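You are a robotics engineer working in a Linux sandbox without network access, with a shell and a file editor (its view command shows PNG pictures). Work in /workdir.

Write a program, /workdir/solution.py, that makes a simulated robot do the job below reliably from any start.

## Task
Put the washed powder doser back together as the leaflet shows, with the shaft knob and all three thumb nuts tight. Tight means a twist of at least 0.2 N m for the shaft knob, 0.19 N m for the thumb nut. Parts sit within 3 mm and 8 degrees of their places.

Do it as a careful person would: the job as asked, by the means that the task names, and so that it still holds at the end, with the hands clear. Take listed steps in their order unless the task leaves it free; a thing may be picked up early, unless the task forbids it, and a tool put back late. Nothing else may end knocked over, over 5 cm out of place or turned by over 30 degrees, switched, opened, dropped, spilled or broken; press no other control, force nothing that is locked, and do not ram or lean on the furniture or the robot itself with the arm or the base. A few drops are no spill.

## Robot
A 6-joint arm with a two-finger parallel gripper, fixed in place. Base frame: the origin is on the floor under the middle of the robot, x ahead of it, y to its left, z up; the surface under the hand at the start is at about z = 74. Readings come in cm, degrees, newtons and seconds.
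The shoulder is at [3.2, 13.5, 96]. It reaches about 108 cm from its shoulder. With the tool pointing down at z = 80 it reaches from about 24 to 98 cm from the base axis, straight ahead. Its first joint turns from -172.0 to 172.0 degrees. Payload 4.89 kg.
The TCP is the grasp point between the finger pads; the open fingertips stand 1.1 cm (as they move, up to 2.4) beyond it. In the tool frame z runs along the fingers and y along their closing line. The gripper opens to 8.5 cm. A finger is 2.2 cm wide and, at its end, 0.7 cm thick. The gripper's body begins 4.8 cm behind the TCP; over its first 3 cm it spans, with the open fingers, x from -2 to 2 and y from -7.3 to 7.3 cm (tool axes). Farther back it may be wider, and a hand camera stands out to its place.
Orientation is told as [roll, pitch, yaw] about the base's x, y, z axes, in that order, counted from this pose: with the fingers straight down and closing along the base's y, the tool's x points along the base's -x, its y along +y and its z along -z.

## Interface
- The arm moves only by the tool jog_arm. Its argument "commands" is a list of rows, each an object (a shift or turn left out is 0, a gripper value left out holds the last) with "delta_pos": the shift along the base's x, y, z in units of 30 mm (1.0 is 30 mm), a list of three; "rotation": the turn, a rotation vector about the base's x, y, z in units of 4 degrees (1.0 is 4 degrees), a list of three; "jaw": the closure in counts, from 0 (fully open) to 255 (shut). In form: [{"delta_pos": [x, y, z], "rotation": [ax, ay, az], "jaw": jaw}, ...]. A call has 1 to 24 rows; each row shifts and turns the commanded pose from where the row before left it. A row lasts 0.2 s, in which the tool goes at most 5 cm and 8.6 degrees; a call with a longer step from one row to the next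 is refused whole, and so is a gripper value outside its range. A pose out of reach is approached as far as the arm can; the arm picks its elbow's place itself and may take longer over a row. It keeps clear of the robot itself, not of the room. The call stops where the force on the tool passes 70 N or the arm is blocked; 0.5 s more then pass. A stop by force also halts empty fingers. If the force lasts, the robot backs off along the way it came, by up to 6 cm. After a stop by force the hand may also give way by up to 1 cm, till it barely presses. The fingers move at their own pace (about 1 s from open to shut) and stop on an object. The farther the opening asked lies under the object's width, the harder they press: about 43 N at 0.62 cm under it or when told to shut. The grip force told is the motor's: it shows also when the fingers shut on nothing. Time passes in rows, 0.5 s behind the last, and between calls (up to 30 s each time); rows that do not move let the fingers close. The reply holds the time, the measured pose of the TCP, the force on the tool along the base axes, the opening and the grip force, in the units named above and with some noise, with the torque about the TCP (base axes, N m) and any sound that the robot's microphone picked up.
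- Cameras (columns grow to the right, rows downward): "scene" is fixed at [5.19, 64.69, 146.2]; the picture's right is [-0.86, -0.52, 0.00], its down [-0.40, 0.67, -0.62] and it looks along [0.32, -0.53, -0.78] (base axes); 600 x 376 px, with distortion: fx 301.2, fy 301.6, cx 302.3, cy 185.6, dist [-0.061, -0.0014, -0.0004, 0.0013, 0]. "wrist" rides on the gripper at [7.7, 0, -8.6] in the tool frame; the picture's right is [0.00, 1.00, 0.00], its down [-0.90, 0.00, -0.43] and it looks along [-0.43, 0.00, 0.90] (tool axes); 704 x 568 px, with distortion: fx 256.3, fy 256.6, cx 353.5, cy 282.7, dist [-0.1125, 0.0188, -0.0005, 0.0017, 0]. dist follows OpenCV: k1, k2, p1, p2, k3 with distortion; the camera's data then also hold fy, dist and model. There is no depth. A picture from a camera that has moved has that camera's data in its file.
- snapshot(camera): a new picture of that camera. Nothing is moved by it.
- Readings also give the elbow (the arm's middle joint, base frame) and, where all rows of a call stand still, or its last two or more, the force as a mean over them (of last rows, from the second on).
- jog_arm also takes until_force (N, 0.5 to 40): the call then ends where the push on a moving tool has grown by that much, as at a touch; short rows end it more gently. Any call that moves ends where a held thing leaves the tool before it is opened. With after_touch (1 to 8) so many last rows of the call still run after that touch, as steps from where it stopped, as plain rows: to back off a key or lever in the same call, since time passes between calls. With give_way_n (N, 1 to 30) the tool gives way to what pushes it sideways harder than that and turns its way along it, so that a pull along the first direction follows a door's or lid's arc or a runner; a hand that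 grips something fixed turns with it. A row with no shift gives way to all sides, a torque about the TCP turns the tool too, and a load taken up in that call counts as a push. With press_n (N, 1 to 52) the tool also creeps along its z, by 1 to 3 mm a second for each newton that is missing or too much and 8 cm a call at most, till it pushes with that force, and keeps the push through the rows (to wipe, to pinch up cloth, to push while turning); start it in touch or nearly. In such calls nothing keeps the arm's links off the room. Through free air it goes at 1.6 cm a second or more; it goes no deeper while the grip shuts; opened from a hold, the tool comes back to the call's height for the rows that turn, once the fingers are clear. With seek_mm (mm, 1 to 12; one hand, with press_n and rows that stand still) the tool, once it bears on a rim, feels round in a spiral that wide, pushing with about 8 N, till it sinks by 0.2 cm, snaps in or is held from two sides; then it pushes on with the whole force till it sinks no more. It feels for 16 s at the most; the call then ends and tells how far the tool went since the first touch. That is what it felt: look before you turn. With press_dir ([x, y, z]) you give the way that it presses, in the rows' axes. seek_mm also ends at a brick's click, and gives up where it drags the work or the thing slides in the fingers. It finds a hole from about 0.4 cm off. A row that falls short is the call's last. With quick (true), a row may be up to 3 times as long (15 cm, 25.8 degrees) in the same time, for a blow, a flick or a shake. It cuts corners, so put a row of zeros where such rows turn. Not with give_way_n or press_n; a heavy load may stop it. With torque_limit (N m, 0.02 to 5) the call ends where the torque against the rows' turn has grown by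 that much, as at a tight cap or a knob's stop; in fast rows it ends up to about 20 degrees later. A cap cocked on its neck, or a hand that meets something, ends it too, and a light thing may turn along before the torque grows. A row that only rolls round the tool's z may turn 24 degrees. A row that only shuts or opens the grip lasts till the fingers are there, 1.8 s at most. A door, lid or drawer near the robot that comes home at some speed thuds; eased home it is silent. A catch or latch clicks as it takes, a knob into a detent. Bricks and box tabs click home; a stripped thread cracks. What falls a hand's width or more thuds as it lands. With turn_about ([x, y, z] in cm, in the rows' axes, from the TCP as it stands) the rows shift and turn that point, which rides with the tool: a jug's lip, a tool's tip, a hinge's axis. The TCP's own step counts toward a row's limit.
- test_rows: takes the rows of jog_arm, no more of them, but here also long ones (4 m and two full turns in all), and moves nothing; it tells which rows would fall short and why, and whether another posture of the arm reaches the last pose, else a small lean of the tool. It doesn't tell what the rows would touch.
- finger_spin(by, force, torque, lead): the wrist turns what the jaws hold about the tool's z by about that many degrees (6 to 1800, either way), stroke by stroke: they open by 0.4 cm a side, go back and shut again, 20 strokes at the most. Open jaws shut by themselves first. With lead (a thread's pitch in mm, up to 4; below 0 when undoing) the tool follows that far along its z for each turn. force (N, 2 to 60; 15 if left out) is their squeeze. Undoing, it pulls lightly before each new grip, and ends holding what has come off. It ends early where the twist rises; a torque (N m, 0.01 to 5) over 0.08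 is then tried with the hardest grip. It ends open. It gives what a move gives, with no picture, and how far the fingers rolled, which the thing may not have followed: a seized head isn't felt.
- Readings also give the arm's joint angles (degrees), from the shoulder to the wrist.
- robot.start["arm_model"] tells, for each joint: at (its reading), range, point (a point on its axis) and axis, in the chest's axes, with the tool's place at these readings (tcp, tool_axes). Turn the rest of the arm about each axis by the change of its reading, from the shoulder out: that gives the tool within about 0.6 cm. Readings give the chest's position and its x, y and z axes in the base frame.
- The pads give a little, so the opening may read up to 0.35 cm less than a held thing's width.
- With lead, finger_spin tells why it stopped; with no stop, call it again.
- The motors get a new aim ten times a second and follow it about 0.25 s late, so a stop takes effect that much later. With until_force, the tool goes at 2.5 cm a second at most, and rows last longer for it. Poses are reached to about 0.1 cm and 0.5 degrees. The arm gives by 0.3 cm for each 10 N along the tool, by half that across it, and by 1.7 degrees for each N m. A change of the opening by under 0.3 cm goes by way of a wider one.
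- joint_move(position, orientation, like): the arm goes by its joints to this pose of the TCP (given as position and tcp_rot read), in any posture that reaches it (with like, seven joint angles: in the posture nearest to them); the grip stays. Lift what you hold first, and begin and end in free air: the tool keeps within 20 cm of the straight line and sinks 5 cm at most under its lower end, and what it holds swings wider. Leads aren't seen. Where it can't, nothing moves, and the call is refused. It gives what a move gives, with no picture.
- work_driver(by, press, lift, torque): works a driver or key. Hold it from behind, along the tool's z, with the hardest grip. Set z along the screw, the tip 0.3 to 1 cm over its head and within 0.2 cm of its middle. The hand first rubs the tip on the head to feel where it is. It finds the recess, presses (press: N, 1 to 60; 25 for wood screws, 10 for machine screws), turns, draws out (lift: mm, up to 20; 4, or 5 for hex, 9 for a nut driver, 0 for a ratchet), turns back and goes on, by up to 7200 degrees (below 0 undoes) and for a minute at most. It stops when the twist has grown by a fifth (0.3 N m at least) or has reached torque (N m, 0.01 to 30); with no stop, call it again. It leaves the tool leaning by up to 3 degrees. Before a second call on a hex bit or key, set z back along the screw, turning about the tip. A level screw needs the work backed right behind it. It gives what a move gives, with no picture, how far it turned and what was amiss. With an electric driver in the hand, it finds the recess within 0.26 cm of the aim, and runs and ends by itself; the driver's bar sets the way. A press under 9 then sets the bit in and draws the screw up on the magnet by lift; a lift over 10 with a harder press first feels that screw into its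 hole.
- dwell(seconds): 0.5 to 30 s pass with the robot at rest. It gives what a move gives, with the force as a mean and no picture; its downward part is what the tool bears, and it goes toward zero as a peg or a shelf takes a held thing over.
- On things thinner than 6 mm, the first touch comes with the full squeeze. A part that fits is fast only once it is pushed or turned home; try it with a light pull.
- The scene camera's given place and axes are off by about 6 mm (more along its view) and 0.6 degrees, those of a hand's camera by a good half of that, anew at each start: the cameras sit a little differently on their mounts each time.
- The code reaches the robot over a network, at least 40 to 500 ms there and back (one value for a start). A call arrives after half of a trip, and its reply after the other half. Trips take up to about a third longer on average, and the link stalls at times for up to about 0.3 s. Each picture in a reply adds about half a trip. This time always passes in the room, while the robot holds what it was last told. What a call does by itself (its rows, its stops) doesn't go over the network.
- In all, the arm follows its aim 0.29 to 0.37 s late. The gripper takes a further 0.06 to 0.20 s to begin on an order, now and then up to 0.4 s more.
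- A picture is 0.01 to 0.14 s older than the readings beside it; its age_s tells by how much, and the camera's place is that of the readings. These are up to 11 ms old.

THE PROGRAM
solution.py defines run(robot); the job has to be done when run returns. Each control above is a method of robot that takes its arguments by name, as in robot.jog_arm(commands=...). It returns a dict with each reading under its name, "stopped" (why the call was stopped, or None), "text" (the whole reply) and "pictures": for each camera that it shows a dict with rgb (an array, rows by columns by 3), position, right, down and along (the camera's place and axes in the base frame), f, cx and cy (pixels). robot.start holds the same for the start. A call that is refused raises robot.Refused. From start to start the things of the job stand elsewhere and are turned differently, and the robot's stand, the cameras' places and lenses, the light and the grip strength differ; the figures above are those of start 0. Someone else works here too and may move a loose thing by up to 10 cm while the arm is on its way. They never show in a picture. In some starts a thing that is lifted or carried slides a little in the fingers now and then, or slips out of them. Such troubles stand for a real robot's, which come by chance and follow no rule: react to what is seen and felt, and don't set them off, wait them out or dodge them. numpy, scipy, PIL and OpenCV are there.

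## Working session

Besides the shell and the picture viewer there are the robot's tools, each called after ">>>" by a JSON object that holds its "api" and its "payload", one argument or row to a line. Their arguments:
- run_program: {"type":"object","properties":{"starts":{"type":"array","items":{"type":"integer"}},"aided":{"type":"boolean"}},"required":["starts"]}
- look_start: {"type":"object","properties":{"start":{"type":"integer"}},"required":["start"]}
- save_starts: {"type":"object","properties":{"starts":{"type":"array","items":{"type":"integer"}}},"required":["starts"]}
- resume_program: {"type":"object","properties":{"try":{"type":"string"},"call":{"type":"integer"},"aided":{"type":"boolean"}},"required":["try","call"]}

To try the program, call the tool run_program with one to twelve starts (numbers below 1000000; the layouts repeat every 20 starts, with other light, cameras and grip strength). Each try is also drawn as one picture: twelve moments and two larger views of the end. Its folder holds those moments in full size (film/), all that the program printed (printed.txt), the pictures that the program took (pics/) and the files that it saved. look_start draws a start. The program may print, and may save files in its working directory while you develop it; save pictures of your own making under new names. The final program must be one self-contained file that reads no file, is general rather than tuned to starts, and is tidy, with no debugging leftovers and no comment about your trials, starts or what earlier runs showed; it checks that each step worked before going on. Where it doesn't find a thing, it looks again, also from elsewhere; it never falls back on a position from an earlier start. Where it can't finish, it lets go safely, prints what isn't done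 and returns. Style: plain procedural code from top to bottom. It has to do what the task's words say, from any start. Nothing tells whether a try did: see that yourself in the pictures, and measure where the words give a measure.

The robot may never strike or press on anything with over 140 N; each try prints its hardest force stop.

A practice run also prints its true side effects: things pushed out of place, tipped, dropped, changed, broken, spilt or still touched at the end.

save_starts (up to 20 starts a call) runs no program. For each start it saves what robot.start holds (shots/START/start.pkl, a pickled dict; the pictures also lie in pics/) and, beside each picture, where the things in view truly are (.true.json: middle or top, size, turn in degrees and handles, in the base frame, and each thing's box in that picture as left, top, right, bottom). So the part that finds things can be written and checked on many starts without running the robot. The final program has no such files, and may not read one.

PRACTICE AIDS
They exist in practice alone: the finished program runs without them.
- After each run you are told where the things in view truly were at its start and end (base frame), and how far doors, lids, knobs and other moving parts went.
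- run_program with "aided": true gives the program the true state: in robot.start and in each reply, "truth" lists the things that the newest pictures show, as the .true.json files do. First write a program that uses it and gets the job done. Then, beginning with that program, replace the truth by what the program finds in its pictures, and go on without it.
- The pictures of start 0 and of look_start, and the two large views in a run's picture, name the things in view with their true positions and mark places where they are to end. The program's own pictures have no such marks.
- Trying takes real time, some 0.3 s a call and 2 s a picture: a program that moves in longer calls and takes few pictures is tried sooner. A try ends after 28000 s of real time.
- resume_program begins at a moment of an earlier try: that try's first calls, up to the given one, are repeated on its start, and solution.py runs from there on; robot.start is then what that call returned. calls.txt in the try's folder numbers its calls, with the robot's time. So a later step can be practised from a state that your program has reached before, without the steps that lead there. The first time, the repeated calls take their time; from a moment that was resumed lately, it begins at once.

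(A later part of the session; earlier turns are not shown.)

```bash
cd /workdir && cat src/f_plan.py src/g_seat.py
```

```text
# ---------------------------------------------------------------- room for the gripper

def lathe(*profile, at=(0, 0)):
    """Points on the skin of a round body, given as (radius, height) pairs."""
    rings = []
    for a, b in zip(np.array(profile, float), profile[1:]):
        for radius, z in np.linspace(a, b, int(np.linalg.norm(b - a) / 0.45) + 2):
            angles = np.linspace(0, 2 * np.pi, int(radius * 18) + 1, endpoint=False)
            rings.append(np.c_[at[0] + radius * np.cos(angles), at[1] + radius * np.sin(angles), z + 0 * angles])
    return np.vstack(rings)


def block(*spans):
    return box_corners(*[np.linspace(low, high, int((high - low) / 0.5) + 2) for low, high in spans])


BODIES = {
    "white disc": lathe((7.2, 0), (7.2, 1), (1.6, 1), (1.6, 2.6), (0, 2.6)),
    "blue disc": lathe((7.2, 0), (7.2, 0.8), (1.6, 0.8), (1.6, 2.2), (0, 2.2)),
    "ring": lathe((1.6, 0), (1.6, 1.2), (1, 1.2)),
    "sleeve": lathe((1.6, 0), (1.6, 4.6), (1.3, 4.6)),
    "knob": lathe((1.3, 0), (1.64, 1), (1.64, 2.2), (0, 2.2)),
    "nut": lathe((1.2, 0), (1.2, 1.6), (0, 1.6)),
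    "wiper": np.r_[block((-4.35, 4.35), (-1.1, 1.1), (0, 1.2)), block((0.4, 4), (-0.15, 0.15), (-1.2, 0))],
    "bridge": block((-11.6, 11.6), (-2.2, 2.2), (0, 1)),
    "hopper": lathe((1.6, 0), (1.6, 2.9), (2, 2.9), (4.6, 7), (4.6, 11.3), (4.3, 11.3)),
    "screen": lathe((4.2, 0), (4.2, 0.5), (0.7, 0.5), (0.7, 3), (0, 3)),
    "lid": lathe((4.7, 0), (4.7, 1), (1.05, 1), (1.05, 3.1), (0, 3.1)),
    "doser": np.vstack([
        block((-8.5, 8.5), (-12.5, 12.5), (3.6, 4)), lathe((7.4, 4.5), (0.9, 4.5), (0.9, 10.4), (0.4, 11.6)),
        lathe((1, 4), (1, 10.3), (0.4, 12.7), at=WIPER_POST),
        *[lathe((0.8, 4), (0.8, 11.2), (0.4, 11.2), (0.4, 13.2), at=at) for at in BRIDGE_POSTS],
        *[lathe((0.9, 0), (0.9, 3.5), at=at) for at in rectangle(7.2, 11.2)]]),
}


def solid(mask, size):
    return cv2.morphologyEx(mask.astype(np.uint8), cv2.MORPH_OPEN, np.ones((size, size))) > 0


def map_fixtures(views):
    """Notes the table's outline, and points on the black holders and on the leaflet behind the doser."""
    views, points = [table_view(view) for view in views], []
    local = plan_grid((0, 0), 68, 0.4)
    grid = S.base[0][:2] + local @ S.base[1][:2, :2].T
    table, seen = fused(views, grid, TABLE, "table")
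    S.table = Delaunay(cv2.convexHull(grid[solid(table > 0.7, 12)].astype(np.float32))[:, 0])
    vacant = cv2.erode((S.table.find_simplex(grid) >= 0).astype(np.uint8), np.ones((15, 15))) > 0
    for part in S.loose:
        for core in place(part.pose, CORES[part.kind]) if part.kind != "wiper" else ():
            vacant &= np.linalg.norm(grid - core[:2], axis=-1) > FEET[part.kind] + 0.6
    for z in TABLE + np.arange(0.6, 3.7, 0.5):
        black = solid((fused(views, grid, z, "holder")[0] > 0.8) & vacant, 3)
        points.append(np.c_[grid[black], np.full(black.sum(), z)])
    leaflet = solid((cv2.medianBlur(table, 5) < 0.4) & seen & (local[..., 0] > 9), 24)
    for strip, line in zip(leaflet[::3], local[::3]):
        if strip.any() and abs(line[0, 1]) < 62:
            u, v = line[strip.argmax()]
            points.append(place(S.base, [(u + 0.45 * z + back, v, z)
                                         for z in range(28) for back in range(0, 28 - z, 2)]))
    S.fixtures = np.vstack(points)


def obstacles(but=None):
    things = [place(part.pose, BODIES[part.kind]) for part in S.loose + S.fitted if part is not but]
    return np.vstack([place(S.base, BODIES["doser"]), S.fixtures, *things])


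def around(points, middle, radius):
    return points[np.linalg.norm(points[:, :2] - middle[:2], axis=1) < radius]


def gripper_boxes(width, opening):
    """The gripper between two openings, as boxes (low and high corner) on one side of the tool."""
    inner, outer, tip = width / 2, opening / 2, tip_depth(width)
    return np.array([[(-1.1, inner, -30), (1.1, outer + 0.8, tip)],
                     [(-1.35, inner, -30), (1.35, outer + 1.5, tip - 1.5)],
                     [(-1.95, inner, -30), (1.95, outer + 3.05, tip - 3.6)],
                     [(-2, 0, -30), (2, min(outer + 4.5, 7.3), -4.8)],
                     [(-3.9, 0, -30), (3.9, 4.3, -6.3)],
                     [(0, 0, -30), (10.2, 2.3, -7.3)]])


def clearance(tool, boxes, points):
    """The least gap between the gripper and these points as it comes straight down into this pose."""
    lowest = min(place(tool, box_corners(*box.T) * [1, side, 1])[:, 2].min() for box in boxes[1:] for side in (1, -1))
    gap = lowest - TABLE
    for rise in (0, 1.2, 2.5, 4, 6) if tool[1][2, 2] > -0.995 else (0,):
        local = (points - tool[0] - rise * UP) @ tool[1]
        local[:, 1] = np.abs(local[:, 1])
        local = local[(local[:, 2] < 4.5) & (local[:, 1] < 9.5) & (np.abs(local[:, 0] - 3) < 9.5)]
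        for low, high in boxes if len(local) else ():
            beyond = np.maximum(low - local, local - high)
            gap = min(gap, (np.linalg.norm(np.maximum(beyond, 0), axis=1) + np.minimum(beyond.max(1), 0)).min())
    return gap


def above(pose, height):
    return pose[0] + height * UP, pose[1]


# For each part: the width that the fingers close on, and the height of their tips over the part's foot.
GRIPS = {"white disc": (3.2, 1.25), "blue disc": (3.2, 1.0), "ring": (3.2, 0.2), "sleeve": (3.2, 3.3),
         "knob": (2.95, 0.9), "nut": (2.4, 0.45), "wiper": (2.2, 0.1), "bridge": (0.96, 0.2),
         "hopper": (0.45, 8.8), "screen": (1.36, 1.3), "lid": (2.1, 1.35)}


def grip_spots(kind):
    """Where on a part the fingers may close: x, y, the tool's yaw, and what speaks against it."""
    yaws = range(0, 360, 60 if kind == "knob" else 15)
    if kind == "bridge":
        return [(0, y, yaw, 0) for y in (-1.72, 1.72) for yaw in (0, 180)]
    if kind == "wiper":
        return [(x, 0, yaw, 0.04 * abs(x)) for x in (-2, -1, 0, 1, 2, 3) for yaw in (0, 180)]
    if kind == "hopper":
        return [(*about_z(yaw)[:2, 1] * side, yaw, 0) for yaw in yaws for side in (-4.38, 4.38)]
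    return [(*about_z(yaw)[:2, 0] * off, yaw, 0.3 * abs(off)) for yaw in yaws for off in (0, -0.55, 0.55)]


def grips(kind):
    """The tool's poses in the part's frame that grip it, each with what speaks against it."""
    width, height = GRIPS[kind]
    for lean in (0, -12, 12, -24, 24, -36, 36):
        edge = 0.7 * np.clip(lean / 25, -1, 1)
        for x, y, yaw, cost in grip_spots(kind):
            R = tool_axes(yaw, lean)
            z = height + (1.1 - abs(edge)) * np.sin(np.radians(abs(lean)))
            yield (np.array([x, y, z]) - R @ (edge, 0, tip_depth(width)), R), cost + 0.008 * abs(lean)


def alike(kind, seat):
    """The poses in which a part sits the same as in this one."""
    count = 24 if kind == "knob" else SIDES.get(kind, 24)
    return [compose(seat, level_pose(0, 0, 0, 360 * k / count)) for k in range(count)]


def plan_setting(kind, grip, seat, points):
    """The best way to set a part that is held in this grip on its seat: its rating and the part's pose."""
    width, best = GRIPS[kind][0], (-np.inf, None)
    for pose in alike(kind, seat):
        tool = compose(pose, grip)
        if reachable(*tool) and reachable(*above(tool, ENTRIES[kind] + 1)):
            gap = clearance(tool, gripper_boxes(width, width + 0.55), points)
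            rating = min(gap, 0.5) + 3 * min(gap - 0.1, 0) - 0.0005 * abs(twist(*tool))
            best = max(best, (rating, pose), key=lambda option: option[0])
    return best


def plan_grip(part, seat):
    """The grip with the most room both on the table and at the seat: its rating and the grip."""
    width = GRIPS[part.kind][0]
    boxes, points = gripper_boxes(width, width + SPARE), obstacles(part)
    here, there = around(points, part.pose[0], 26), around(points, seat[0], 22)
    here, there = here[here[:, 2] > TABLE + 0.1], there[there[:, 2] > seat[0][2] - 1.5]
    options, best = [], (-np.inf, None)
    for grip, cost in grips(part.kind):
        tool = compose(part.pose, grip)
        if reachable(*tool) and reachable(*above(tool, 6)) and cost < 0.75 - max([o[0] for o in options] + [-9]) + 0.3:
            gap = clearance(tool, boxes, here)
            options.append((min(gap, 0.75) + 3 * min(gap - 0.1, 0) - cost - 0.0005 * abs(twist(*tool)), grip))
    for rating, grip in sorted(options, key=lambda option: -option[0]):
        if rating + 0.35 < best[0]:
            break
        best = max(best, (rating + plan_setting(part.kind, grip, seat, there)[0], grip), key=lambda option: option[0])
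    return best


def way_out(part):
    """The least level shift that takes a part clear of what hangs over it."""
    body, points = place(part.pose, BODIES[part.kind]), around(obstacles(part), part.pose[0], 24)
    beside = cKDTree(points)
    overhead = cKDTree(points[points[:, 2] > body[:, 2].max() + 0.3][:, :2].reshape(-1, 2))
    room = min(0.3, beside.query(body)[0].min()) - 0.05
    for length in np.arange(0, 9, 0.75):
        for way in [about_z(angle)[:, 0] for angle in range(0, 360, 20)] if length else [0 * UP]:
            if overhead.query((body + length * way)[:, :2], distance_upper_bound=0.55)[0].min() > 0.55 and all(
                    beside.query(body + t * way, distance_upper_bound=1)[0].min() > room
                    for t in np.arange(0.4, length + 0.4, 0.4)):
                return length * way
    return 0 * UP


# ---------------------------------------------------------------- where the parts belong

ORDER = (["white disc", "ring"] + ["sleeve"] * 6
         + ["blue disc", "knob", "wiper", "nut", "bridge", "nut", "nut", "hopper", "screen", "lid"])

# How far over its seat a part first meets the doser.
ENTRIES = {"white disc": 7.2, "ring": 4.6, "sleeve": 1.0, "blue disc": 3.4, "knob": 1.2, "wiper": 2.4,
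           "nut": 1.2, "bridge": 2.0, "hopper": 2.9, "screen": 4.0, "lid": 0.7}


def fitted(kind):
    return [part for part in S.fitted if part.kind == kind]


def seat_of(kind):
    """The pose in which the next part of this kind belongs."""
    done = len(fitted(kind))
    if kind == "sleeve":
        return compose(fitted("white disc")[0].pose, level_pose(*POCKETS[done], 0))
    if kind == "blue disc":
        return above(fitted("white disc")[0].pose, 3.8)
    if kind in ("screen", "lid"):
        return above(fitted("hopper")[0].pose, 7.4 if kind == "screen" else 10.6)
    if kind == "nut":
        return compose(S.base, level_pose(*(WIPER_POST, *BRIDGE_POSTS)[done], 12.2 if done else 11.5))
    return compose(S.base, {
        "white disc": level_pose(0, 0, 4.5), "ring": level_pose(0, 0, 7.1), "knob": level_pose(0, 0, 10.5),
        "wiper": level_pose(WIPER_POST[0], WIPER_POST[1] + WIPER_HOLE, 10.3, -90),
        "bridge": level_pose(*HOPPER_SEAT, 11.2, 90), "hopper": level_pose(*HOPPER_SEAT, 9.3)}[kind])
```

```bash
cd /workdir && cat src/h_hand.py src/z_run.py tmp/dbg.py tmp/dev.py tmp/show.py
```

```text
# ---------------------------------------------------------------- getting about

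def pulled_in(pose):
    """The pose, drawn toward the robot till it is in reach."""
    p, R = pose
    while stretch(p, R) > 80.8 and apart(p, S.pivot) > 40:
        p = p + 0.3 * unit((S.pivot - p) * [1, 1, 0])
    return p, R


def hang(R):
    """How far the fingertips or what they hold reach under the TCP."""
    if S.held is None:
        return 3.0
    return max(3.0, -(place(invert(S.grip), BODIES[S.held.kind]) @ R.T)[:, 2].min())


def travel(goal):
    """Goes to the goal over the top of everything on the table."""
    start = S.p, S.R
    top = max([TABLE + 13.2] + [place(part.pose, BODIES[part.kind])[:, 2].max() for part in S.fitted])
    height = top + 1.5 + max(hang(S.R), hang(goal[1]))
    if apart(S.p, goal[0]) < 1.5 and np.linalg.norm(turn_vector(goal[1] @ S.R.T)) < 8:
        return move(goal)
    boxes, tall = gripper_boxes(0, S.width), S.fixtures[S.fixtures[:, 2] > TABLE + 10]
    for height in np.arange(height, max(height, TABLE + 32) + 4, 4):
        ends = [pulled_in(above(pose, max(0, height - pose[0][2]))) for pose in (start, goal)]
        if all(clearance(pose, boxes, around(tall, pose[0], 20)) > 1 for pose in poses_between(*ends, 3)[1:-1]):
            break
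    stopped = move(*[pose for pose, end in zip(ends, (start, goal)) if pose[0][2] > end[0][2] + 0.3], goal)
    if stopped:
        raise Hitch(f"the arm was stopped: {stopped}")


def settle(goal):
    """Corrects the pose till the readings agree with the goal."""
    for _ in range(5):
        error = goal[0] - S.p
        if np.hypot(*error[:2]) < 0.02 and abs(error[2]) < 0.08 and np.linalg.norm(turn_vector(goal[1] @ S.R.T)) < 0.15:
            return
        move(goal, rest=1)
        log("settle", (goal[0] - S.p).round(3), turn_vector(goal[1] @ S.R.T).round(2))  #DBG


def lower(depth, force, pace=0.5):
    """Sinks straight down by depth, or till it meets this force."""
    count = max(1, int(np.ceil(depth / pace)))
    return jog([row((0, 0, -depth / count))] * count, until_force=force)


def open_to(width):
    if abs(S.width - width) > 0.1:
        jog([jaw_row(width)])


# ---------------------------------------------------------------- taking a part

def remeasure(part, views):
    """Measures a loose part anew; False if it isn't where it was."""
    views = [table_view(view) for view in views]
    pose, _, support, count = fit(views, SHAPES[part.kind], part.pose, table_slack(part.kind), (7, 4, 2.5, 1.5))
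    log("remeasure", part.kind, (pose[0] - part.pose[0]).round(2), turn_vector(pose[1] @ part.pose[1].T).round(1), round(support, 2), count)  #DBG
    if support > 0.4:
        part.pose = pose
    return support > 0.4


def in_tool(view):
    """The view with its camera told in the tool's frame."""
    origin, axes = compose(invert(view.tool), (view.origin, view.axes))
    return SimpleNamespace(**{**vars(view), "origin": origin, "axes": axes})


def take(part, seat):
    """Grips a loose part and lifts it clear."""
    kind, views = part.kind, []
    width, height = GRIPS[kind]
    rating, grip = plan_grip(part, seat)
    log("take", kind, part.pose[0].round(1), "rating", round(rating, 2), "grip", grip[0].round(2), round(yaw_of(grip[1])), round(tilt_of(grip[1] @ FINGERS_DOWN)))  #DBG
    clear = BODIES[kind][:, 2].max() - height
    for rise in (clear + 11, clear + 2.5):
        travel(pulled_in(above(compose(part.pose, grip), rise)))
        open_to(width + SPARE)
        views.append(look())
        if not remeasure(part, views[::-1]):
            raise Hitch(f"the {kind} is no longer where it was")
    tool = compose(part.pose, grip)
    settle(above(tool, clear + 0.6))
    stopped = lower(S.p[2] - tool[0][2], 6)
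    log("down", stopped, (S.p - tool[0]).round(2), S.force)  #DBG
    jog([jaw_row(0)])
    jog([row()] * 2)
    log("shut", S.width, S.reply["finger_force"], (S.p - tool[0]).round(2), S.force)  #DBG
    view = look()
    remeasure(part, [view])
    S.held, S.grip = part, compose(invert(part.pose), view.tool)
    log("grip", (S.grip[0] - grip[0]).round(2), turn_vector(S.grip[1] @ grip[1].T).round(1))  #DBG
    check_in_hand(view)
    shift = way_out(part)
    if shift.any():
        move((S.p + 0.3 * UP, S.R), (S.p + 0.3 * UP + shift, S.R), step=0.8)
    move((S.p + 3.5 * UP, S.R), step=1.2, rest=3)
    log("lifted", S.width, S.force, S.reply["wrist_torque"])  #DBG
    S.loose = [other for other in S.loose if other is not part]


def check_in_hand(view):
    pose, _, support, count = fit([in_tool(view)], SHAPES[S.held.kind], invert(S.grip), (0.3, 0.3, 0.3, 0, 3, 3), (7, 4, 2.5, 1.5))
    log("in hand", (pose[0] - invert(S.grip)[0]).round(3), turn_vector(pose[1] @ S.grip[1]).round(2), round(support, 2), count, "w", S.width)  #DBG


# ---------------------------------------------------------------- fitting it

def put(seat):
    part, kind = S.held, S.held.kind
    rating, seat = plan_setting(kind, S.grip, seat, around(obstacles(), seat[0], 22))
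    tool = compose(seat, S.grip)
    log("put", kind, round(rating, 2), seat[0].round(2))  #DBG
    travel(above(tool, ENTRIES[kind] + 0.9))
    settle(above(tool, ENTRIES[kind] + 0.9))
    check_in_hand(look())
    stopped = lower(ENTRIES[kind] + 1.3, 8, 0.3)
    log("lowered", stopped, (S.p - tool[0]).round(2), S.force, S.reply["wrist_torque"], S.reply["text"][-200:] if stopped else "")  #DBG
    if kind in ("knob", "nut"):
        look()
        for _ in range(3):
            reply = S.robot.finger_spin(by=1800, force=20, torque=0.3, lead=1.25)
            note(reply)
            log("spin", (S.p - tool[0]).round(2), reply["text"])  #DBG
            look()
            if S.p[2] - tool[0][2] < 0.2:
                break
    else:
        if S.p[2] - tool[0][2] > 0.25:
            jog([row()] * 3, press_n=12, seek_mm=3, press_dir=[0, 0, -1])
            log("seek", (S.p - tool[0]).round(2), S.force, S.reply["text"])  #DBG
        look()
        open_to(GRIPS[kind][0] + 0.55)
    part.pose, S.held = compose((S.p, S.R), invert(S.grip)), None
    S.fitted.append(part)
    move(pulled_in(above((S.p, S.R), 7)), step=1.5, rest=1)
    if kind not in ("knob", "nut"):
        pose, _, support, count = fit([look()], SHAPES[kind], (seat[0], part.pose[1]), (0.3, 0.3, 0.3, 0, 0, 3), (7, 4, 2.5, 1.5))
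        log("seated", (pose[0] - seat[0]).round(2), turn_vector(pose[1] @ seat[1].T).round(2), round(support, 2), count)  #DBG
    part.pose = seat
    if kind == "white disc":
        part.pose = compose(S.base, level_pose(0, 0, 4.5, wrap(heading(pose[1][:, 0]) - heading(S.base[1][:, 0]), 60)))


# ---------------------------------------------------------------- the job

def shoot(pose):
    move(pose, rest=2)
    return look()


def survey():
    """Finds the doser, sets the hand camera right by it, and finds the parts around it."""
    pictures = S.robot.start["pictures"]
    views = [make_view(pictures["scene"]), make_view(pictures["wrist"], S.width)]
    _, base = max((spot_doser(view, (55, -10), 62) for view in views), key=lambda found: found[0])
    bearing = heading(base[0] - S.pivot)
    move((np.r_[S.p[:2], 113], S.R))
    views = [shoot(camera_at(base[0] + about_z(bearing) @ (-12, 0, 47), bearing))]
    _, base = spot_doser(views[0], base[0], 45)
    if base[1][:, 0] @ (base[0] - S.pivot) < 0:
        base = base[0], base[1] @ about_z(180)
    yaw = heading(base[1][:, 0])
    for u, v in ((-20, -45), (2, -45), (2, -15), (-20, -15), (-20, 15), (-20, 42), (0, 42), (0, 15)):
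        views.append(shoot(camera_at(place(base, (u, v, 32)), yaw)))
    for side, back, lean in ((-110, 4, 0), (-60, 13, 25), (0, 4, 0), (60, 13, 25), (110, 4, 0)):
        views.append(shoot(camera_at(place(base, about_z(side) @ (-back, 0, 25)), yaw + side, lean)))
    S.base, S.mount, support, _ = fit(views, SHAPES["doser"], base, (1, 1, 0, 0, 0, 3), (16, 12, 8, 5, 3, 2, 1.5), (0.5,) * 6)
    log("base", S.base[0].round(2), heading(S.base[1][:, 0]).round(2), S.mount.round(3), round(support, 2))  #DBG
    S.calibrated = True
    for view in views:
        view.free = free_of_gripper(view)
    find_parts(views, S.base[0], 66)
    log("missed", {kind: missed(kind) for kind in COUNTS if missed(kind)})  #DBG
    map_fixtures(views)


def run(robot):
    S.robot, S.mount, S.calibrated = robot, np.zeros(6), False
    S.loose, S.fitted, S.held = [], [], None
    S.pivot = np.add(robot.start["arm_model"]["point"][0], robot.start["chest position"]) if not RESUME else None
    note(robot.start)
    if not restore():  #DBG
        survey()
    for kind in ORDER[len(S.fitted):STOP]:
        checkpoint()  #DBG
        seat = seat_of(kind)
        part = min((part for part in S.loose if part.kind == kind), key=lambda part: -apart(part.pose[0], S.base[0]))
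        take(part, seat)
        put(seat)
    checkpoint()  #DBG


# ---- development hooks
import pickle, base64, traceback, os
np.set_printoptions(suppress=True, linewidth=200)
CALLS = [CALL0]; SHOTS = []; LAST = [""]
def log(*a):
    LAST[0] = " ".join(map(str, a))
    with open("log.txt", "a") as f: f.write(f"[{CALLS[0]} t{S.reply['time_s']:.0f} p{len(SHOTS)}] " + LAST[0].replace("\n", " | ") + "\n")
def state():
    return {k: v for k, v in vars(S).items() if k not in ("robot", "reply", "p", "R", "width", "force", "joints")}
def checkpoint():
    pickle.dump(state(), open(f"state_{CALLS[0]}.pkl", "wb")); log("CHECKPOINT", len(S.fitted))
def restore():
    if RESUME: vars(S).update(pickle.loads(base64.b64decode(RESUME)))
    return bool(RESUME)
class Spy:
    def __init__(self, robot): self.r = robot; self.start = robot.start; self.Refused = robot.Refused
    def __getattr__(self, name):
        def call(**kw):
            reply = getattr(self.r, name)(**kw); CALLS[0] += 1
            if name == "snapshot":
                for cam, pic in reply["pictures"].items():
                    SHOTS.append(dict(cam=cam, pic={**pic, "rgb": cv2.imencode(".png", pic["rgb"])[1]}, width=S.width, call=CALLS[0], truth=reply.get("truth"),
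                        held=getattr(S.held, "kind", None), grip=getattr(S, "grip", None), mount=S.mount, p=S.p, R=S.R))
                    pickle.dump(SHOTS[-1], open(f"shot_{len(SHOTS):03d}.pkl", "wb")); SHOTS[-1] = None
            with open("trace.txt", "a") as f:
                f.write(f"{CALLS[0]} {name} {len(kw.get('commands', []))} { {k: v for k, v in kw.items() if k != 'commands'} } " + reply["text"].replace("\n", " | ") + "\n")
            return reply
        return call
_run = run
def run(robot):
    try: _run(Spy(robot))
    except Exception:
        log("EXC", traceback.format_exc()); print(traceback.format_exc()[-400:])
import sys, glob, pickle, json, types, time
import numpy as np, cv2
np.set_printoptions(suppress=True,precision=3,linewidth=200)
src=''.join(open(f).read() for f in sorted(glob.glob('/workdir/src/[a-y]_*.py')))
open('/workdir/tmp/cat.py','w').write(src)
exec(compile(src,'/workdir/tmp/cat.py','exec'))
S.mount=np.zeros(6); S.calibrated=False
def load(i): return pickle.load(open(f'/workdir/shots/{i}/start.pkl','rb'))
def truth(i):
    seen={}
    for c in ['scene','wrist']:
        for t in json.load(open(f'/workdir/shots/{i}/pics/000_{c}.true.json'))['things']: seen[(t['name'],tuple(t['centre']))]=t
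    return list(seen.values())
def sheet(ims,cols,name='/workdir/tmp/v.png'):
    ims=[np.clip(i,0,255).astype(np.uint8) for i in ims]
    h=max(i.shape[0] for i in ims); w=max(i.shape[1] for i in ims)
    ims=[cv2.copyMakeBorder(i,0,h-i.shape[0],0,w-i.shape[1],cv2.BORDER_CONSTANT) for i in ims]
    while len(ims)%cols: ims.append(np.zeros_like(ims[0]))
    cv2.imwrite(name,np.vstack([np.hstack(ims[k:k+cols]) for k in range(0,len(ims),cols)])[:,:,::-1])
S.pivot=np.array([6.,0,96])
def survey(i):
    f=sorted(glob.glob(f'/workdir/runs/*_start{i}/survey.pkl'))[-1]
    return pickle.load(open(f,'rb'))
def draw(v,items,s=1,crop=None):
    im=cv2.resize(np.clip(255*(v.image/255)**.8,0,255).astype(np.uint8),None,fx=s,fy=s,interpolation=cv2.INTER_CUBIC)
    for form,pose in items:
        for q in visible_edges(v,form,pose,S.mount)[1]: cv2.circle(im,tuple(((q+.5)*s*16-8).astype(int)),int(8*min(s,2)),(255,0,255),-1,cv2.LINE_AA,4)
    if crop is not None:
        x,y,h=crop; im=cv2.getRectSubPix(im,(int(2*h*s),int(2*h*s)),(float(x*s),float(y*s)))
    return im
CAL=pickle.load(open('/workdir/tmp/cal.pkl','rb'))
NAMES={'white dosing disc':'white disc','blue dosing disc':'blue disc','dosing sleeve':'sleeve','spacer ring':'ring','powder wiper':'wiper','hopper bridge':'bridge','steel hopper':'hopper','lump screen':'screen','hopper lid':'lid','shaft knob':'knob','thumb nut':'nut'}
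def setup(i):
    base,out=survey(i)
    S.base,S.mount=CAL[i]; S.calibrated=True
    views=[make_view(o['pic'],o['r']['width']) for o in out]
    seen={}
    for o in out:
        for t in o['truth'] or []:
            if t['name'] in NAMES: seen[(t['name'],round(t['centre'][0]),round(t['centre'][1]))]=t
    return views,list(seen.values())
def shot(run,k):
    d=pickle.load(open(glob.glob(f'/workdir/runs/{run}*/shot_{k:03d}.pkl')[0],'rb'))
    S.mount=d['mount']; S.calibrated=True
    v=make_view({**d['pic'],'rgb':cv2.imdecode(d['pic']['rgb'],1)},d['width'] if d['cam']=='wrist' else None); v.d=d
    return v
def state(run,k=-1):
    f=sorted(glob.glob(f'/workdir/runs/{run}*/state_*.pkl'),key=lambda f:int(f.split('_')[-1][:-4]))[k]
    vars(S).update(pickle.load(open(f,'rb')))
exec(open('/workdir/tmp/dev.py').read())
# show.py run k1 k2 ... : crops of shots with the gripper mask's outline
run=sys.argv[1]; ims=[]
for k in sys.argv[2:]:
    if '_' in k: run=k; continue
    v=shot(run,int(k)); im=np.ascontiguousarray(draw(v,[]))
    if v.on_wrist: cv2.drawContours(im,cv2.findContours(v.free.astype(np.uint8),cv2.RETR_LIST,cv2.CHAIN_APPROX_NONE)[0],-1,(255,120,0),1); im=im[:480,92:612].copy()
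    cv2.putText(im,k,(5,20),0,.7,(255,0,255),2); ims.append(im)
sheet(ims,min(len(ims),4 if len(ims)>6 else 3))
```

```bash
cd /workdir && ls runs start0/pics tmp && cat runs/008_start4/log.txt | cut -c1-260 && ls runs/008_start4
```

```text
runs:
002_start1
003_start0
004_start4
005_start4
006_start18
007_start0
007_start1
007_start12
007_start13
007_start15
007_start2
007_start7
007_start8
007_start9
008_start13
008_start4
009_start4

start0/pics:
000_scene.json
000_scene.png
000_wrist.json
000_wrist.png

tmp:
M.pkl
S0.pkl
S1.pkl
S12.pkl
S13.pkl
S15.pkl
S18.pkl
S2.pkl
S7.pkl
S8.pkl
S9.pkl
a.py
bases.pkl
cal.pkl
cat.py
dbg.py
dev.py
geo.py
he4.npy
lib0.py
m2.py
main.py
meas.py
mont.py
o1.txt
o2.txt
sc0.png
sc1.png
show.py
t1.py
t10.py
t11.py
t12.py
t2.py
t3.py
t4.py
t5.py
t6.py
t7.py
t8.py
t9.py
tr.py
v.png
v2.png
va.png
vb.png
wr0.png
wr1.png
[29 t51 p14] base [54.04 14.99 74.  ] -0.01 [ 0.228  0.24  -0.457  0.014 -0.087 -0.116] 0.85
[29 t51 p14] missed {}
[29 t51 p14] CHECKPOINT 0
[29 t51 p14] take white disc [35.7 39.1 74. ] rating 1.24 grip [0.   0.   3.59] 15 0
[32 t86 p15] remeasure white disc [-0.01 -0.03  0.  ] [ 0.  0. -0.] 0.96 296
[34 t87 p16] remeasure white disc [0.02 0.03 0.  ] [ 0.  0. -0.] 0.93 532
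[35 t88 p16] settle [-0.007 -0.085  0.123] [ 0.    0.   -0.23]
[36 t90 p16] settle [-0.027 -0.085 -0.097] [-0.06  0.08  0.27]
[37 t91 p16] settle [-0.047  0.055  0.113] [-0.06  0.08 -0.23]
[38 t92 p16] settle [-0.057  0.065 -0.007] [-0.06  0.08 -0.23]
[39 t93 p16] settle [ 0.053 -0.155 -0.087] [-0.06  0.08  0.27]
[40 t94 p16] down None [-0.1   0.05 -0.09] [0.5 1.1 0.4]
[42 t97 p16] shut 3.2 31.8 [-0.1   0.04 -0.07] [ 0.6 -0.4  0.3]
[43 t97 p17] remeasure white disc [-0.03  0.08  0.  ] [0.  0.  0.1] 0.96 191
[43 t97 p17] grip [-0.06 -0.03 -0.09] [ 0.  -0.2 -0.3]
[43 t97 p17] in hand [ 0.004 -0.    -0.024] [ 0.   -0.05 -0.01] 0.97 191 w 3.2
[44 t99 p17] lifted 3.2 [ 0.3 -0.5 -2.2] [0.02, 0.0, 0.01]
[44 t99 p17] put white disc 0.49 [54.04 14.99 78.5 ]
[46 t104 p17] settle [-0.044  0.004  0.064] [ 0.2  -0.03  0.28]
[47 t105 p17] settle [-0.014 -0.136  0.024] [-0.29  0.25 -0.22]
[48 t106 p17] settle [-0.044  0.014 -0.026] [ 0.2  -0.03  0.28]
[49 t107 p17] settle [ 0.046 -0.056 -0.036] [ 0.2  -0.03 -0.22]
[50 t108 p17] settle [-0.074  0.014 -0.076] [ 0.2  -0.03 -0.22]
[51 t108 p18] in hand [ 0.027 -0.007 -0.015] [ 0.   -0.55  0.35] 0.61 190 w 3.2
[53 t116 p18] lowered stopped in row 5: the force on the tool changed by as much as was asked; the commanded pose now lies on the row's line, as far along as the tool got [-0.02  0.01  0.16] [ 0.3  0.3 -1.1] [0.01, 0.02, 0.0] [[1.0, 0.0, 0.0], [0.0, 1.0, 0.0],
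[57 t119 p20] seated [ 0.05 -0.02  0.1 ] [ 0.26 -0.16  0.17] 0.88 269
[57 t119 p20] CHECKPOINT 1
[57 t119 p20] take ring [50.6 42.3 74. ] rating 0.95 grip [0.   0.   2.54] 30 0
[60 t127 p21] remeasure ring [ 0.02 -0.01  0.  ] [ 0.  0. -0.] 1.0 59
[62 t129 p22] remeasure ring [-0.02  0.02  0.  ] [ 0.  0. -0.] 0.92 118
[63 t130 p22] settle [ 0.077  0.141 -0.087] [-0.19  0.12 -0.1 ]
[64 t131 p22] settle [0.007 0.051 0.103] [-0.14  0.04 -0.1 ]
[65 t132 p22] settle [0.037 0.051 0.013] [ 0.24 -0.21  0.4 ]
[66 t133 p22] settle [-0.033 -0.069  0.013] [-0.14  0.04 -0.1 ]
[67 t134 p22] settle [-0.033 -0.059  0.013] [-0.14  0.04 -0.1 ]
[68 t136 p22] down None [0.02 0.06 0.02] [-0.2 -0.2 -0.2]
[70 t138 p22] shut 3.15 32.2 [0.02 0.06 0.04] [ 0.  -0.9 -0.1]
[71 t138 p23] remeasure ring [-0.03  0.03  0.  ] [ 0.  0. -0.] 0.9 34
[71 t138 p23] grip [0.09 0.03 0.05] [ 0.2 -0.   0.2]
[71 t138 p23] in hand [-0.015 -0.001 -0.026] [ 0.   -1.61 -0.01] 0.9 46 w 3.15
[72 t140 p23] lifted 3.15 [ 0.3 -0.7  0.4] [-0.01, 0.0, 0.01]
[72 t140 p23] put ring 0.24 [54.04 14.99 81.1 ]
[74 t145 p23] settle [-0.115 -0.005 -0.051] [ 0.05  0.16 -0.04]
[75 t146 p23] settle [-0.005 -0.035 -0.061] [-0.25 -0.24  0.06]
[76 t147 p23] settle [-0.095  0.005  0.069] [0.05 0.16 0.06]
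[77 t148 p23] settle [-0.025 -0.055  0.049] [-0.05  0.16  0.06]
[78 t150 p23] settle [ 0.085 -0.045 -0.061] [ 0.45 -0.04  0.06]
[79 t150 p24] in hand [-0.025  0.003 -0.012] [ 0.   -2.25 -0.01] 0.86 46 w 3.15
[80 t155 p24] lowered stopped in row 20: the force on the tool changed by as much as was asked; the commanded pose now lies on the row's line, as far along as the tool got [0.02 0.1  0.11] [-0.6 -0.3  0.2] [0.02, 0.01, 0.03] [1.0, 0.0, 0.0], [0.0, 1.0, 0.0], [
[84 t158 p26] seated [ 0.1   0.07 -0.  ] [-0.45  0.14 -0.06] 0.44 59
[84 t158 p26] CHECKPOINT 2
[84 t158 p26] take sleeve [54.1 62.5 74. ] rating 1.25 grip [0.   0.   5.64] 45 0
[87 t164 p27] remeasure sleeve [ 0.01 -0.02  0.  ] [0. 0. 0.] 1.0 64
[89 t165 p28] remeasure sleeve [-0.  0.  0.] [0. 0. 0.] 1.0 64
[90 t167 p28] settle [ 0.18  -0.029 -0.067] [-0.21 -0.07 -0.1 ]
[91 t168 p28] settle [ 0.11  -0.069  0.133] [-0.14 -0.14 -0.1 ]
[92 t169 p28] settle [-0.01   0.001 -0.087] [0.07 0.35 0.4 ]
[93 t170 p28] settle [-0.02  -0.019  0.053] [ 0.21 -0.35 -0.1 ]
[94 t171 p28] settle [-0.01  -0.019  0.043] [ 0.07  0.35 -0.1 ]
[95 t172 p28] down None [-0.07  0.07 -0.02] [ 0.3 -0.6  0.1]
[97 t175 p28] shut 3.15 31.5 [-0.06  0.07 -0.  ] [-0.2 -0.1  0.2]
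[98 t175 p29] remeasure sleeve [0. 0. 0.] [0. 0. 0.] 0.0 0
[98 t175 p29] grip [0.01 0.05 0.  ] [-0.1 -0.4  0.1]
[98 t175 p29] in hand [-0.01   0.001 -0.08 ] [-0.   -0.7   0.01] 0.79 38 w 3.15
[99 t177 p29] lifted 3.13 [ 0.   0.5 -1.4] [-0.01, -0.03, 0.0]
[99 t177 p29] put sleeve 0.5 [58.84 15.   78.5 ]
[101 t183 p29] settle [ 0.034  0.076 -0.066] [ 0.37  0.12 -0.01]
[102 t184 p29] settle [-0.036 -0.004 -0.036] [-0.33  0.02 -0.01]
[103 t185 p29] settle [-0.016 -0.164  0.064] [ 0.08 -0.28 -0.01]
[104 t186 p29] settle [0.014 0.076 0.004] [-0.03  0.42 -0.01]
[105 t188 p29] settle [-0.086  0.126  0.024] [ 0.08 -0.28 -0.01]
[106 t188 p30] in hand [-0.033  0.003 -0.116] [-0.   -0.83  0.01] 0.51 38 w 3.13
[107 t190 p30] lowered stopped in row 8: the force on the tool changed by as much as was asked; the commanded pose now lies on the row's line, as far along as the tool got [ 0.03 -0.02  0.11] [ 0.1 -0.2  1. ] [-0.01, -0.04, 0.01] [[1.0, 0.0, 0.0], [0.0, 1.0, 0
[111 t194 p32] seated [ 0.04 -0.03  0.09] [-0.08  0.28  0.11] 0.75 64
[111 t194 p32] CHECKPOINT 3
[111 t194 p32] take sleeve [44.9 54.3 74. ] rating 1.21 grip [0.   0.   5.64] 45 0
[114 t199 p33] remeasure sleeve [0.01 0.   0.  ] [ 0.  0. -0.] 1.0 64
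[116 t201 p34] remeasure sleeve [-0.01  0.    0.  ] [ 0.  0. -0.] 0.98 128
[117 t202 p34] settle [-0.06  -0.067 -0.107] [-0.07 -0.35  0.2 ]
[118 t203 p34] settle [0.07  0.083 0.013] [0.21 0.07 0.2 ]
[119 t204 p34] settle [0.01  0.023 0.003] [ 0.21  0.07 -0.3 ]
[120 t205 p34] settle [ 0.1   -0.017  0.013] [-0.5  -0.07  0.2 ]
[121 t206 p34] settle [0.02  0.003 0.003] [ 0.14  0.14 -0.3 ]
[122 t208 p34] down None [ 0.02 -0.01  0.02] [0.8 0.3 0. ]
[124 t210 p34] shut 3.16 31.6 [ 0.03 -0.01  0.03] [0.  0.1 0.9]
[125 t210 p35] remeasure sleeve [ 0.   -0.04  0.  ] [ 0.  0. -0.] 0.77 26
[125 t210 p35] grip [0.05 0.01 0.03] [-0.1 -0.1  0.3]
[125 t210 p35] in hand [-0.009 -0.009 -0.049] [ 0.   -0.41 -0.  ] 0.72 38 w 3.16
[126 t212 p35] lifted 3.16 [-0.6  0.3 -0.5] [-0.04, -0.01, -0.06]
[126 t212 p35] put sleeve 0.47 [56.43 19.15 78.5 ]
[128 t218 p35] settle [-0.016 -0.035 -0.05 ] [ 0.09  0.35 -0.13]
[129 t219 p35] settle [ 0.114 -0.005 -0.02 ] [ 0.21 -0.4  -0.13]
[130 t220 p35] settle [0.114 0.005 0.   ] [-0.23 -0.09 -0.13]
[131 t221 p35] settle [0.024 0.065 0.   ] [0.09 0.35 0.37]
[132 t222 p35] settle [ 0.054 -0.105  0.06 ] [ 0.21 -0.4  -0.13]
[133 t222 p36] in hand [-0.003  0.027 -0.097] [ 0.  -0.7  0. ] 0.52 39 w 3.16
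[134 t225 p36] lowered stopped in row 8: the force on the tool changed by as much as was asked; the commanded pose now lies on the row's line, as far along as the tool got [-0.09 -0.01  0.08] [ 0.1  0.3 -0.5] [0.02, -0.01, 0.0] [[1.0, 0.0, 0.0], [0.0, 1.0, 0.0
[138 t228 p38] seated [-0.07 -0.03  0.  ] [-0.23  0.31  0.13] 0.74 64
[138 t228 p38] CHECKPOINT 4
calls.txt
film
film.png
log.txt
pics
printed.txt
shot_001.pkl
shot_002.pkl
shot_003.pkl
shot_004.pkl
shot_005.pkl
shot_006.pkl
shot_007.pkl
shot_008.pkl
shot_009.pkl
shot_010.pkl
shot_011.pkl
shot_012.pkl
shot_013.pkl
shot_014.pkl
shot_015.pkl
shot_016.pkl
shot_017.pkl
shot_018.pkl
shot_019.pkl
shot_020.pkl
shot_021.pkl
shot_022.pkl
shot_023.pkl
shot_024.pkl
shot_025.pkl
shot_026.pkl
shot_027.pkl
shot_028.pkl
shot_029.pkl
shot_030.pkl
shot_031.pkl
shot_032.pkl
shot_033.pkl
shot_034.pkl
shot_035.pkl
shot_036.pkl
shot_037.pkl
shot_038.pkl
solution.py
state_111.pkl
state_138.pkl
state_29.pkl
state_57.pkl
state_84.pkl
trace.txt
```

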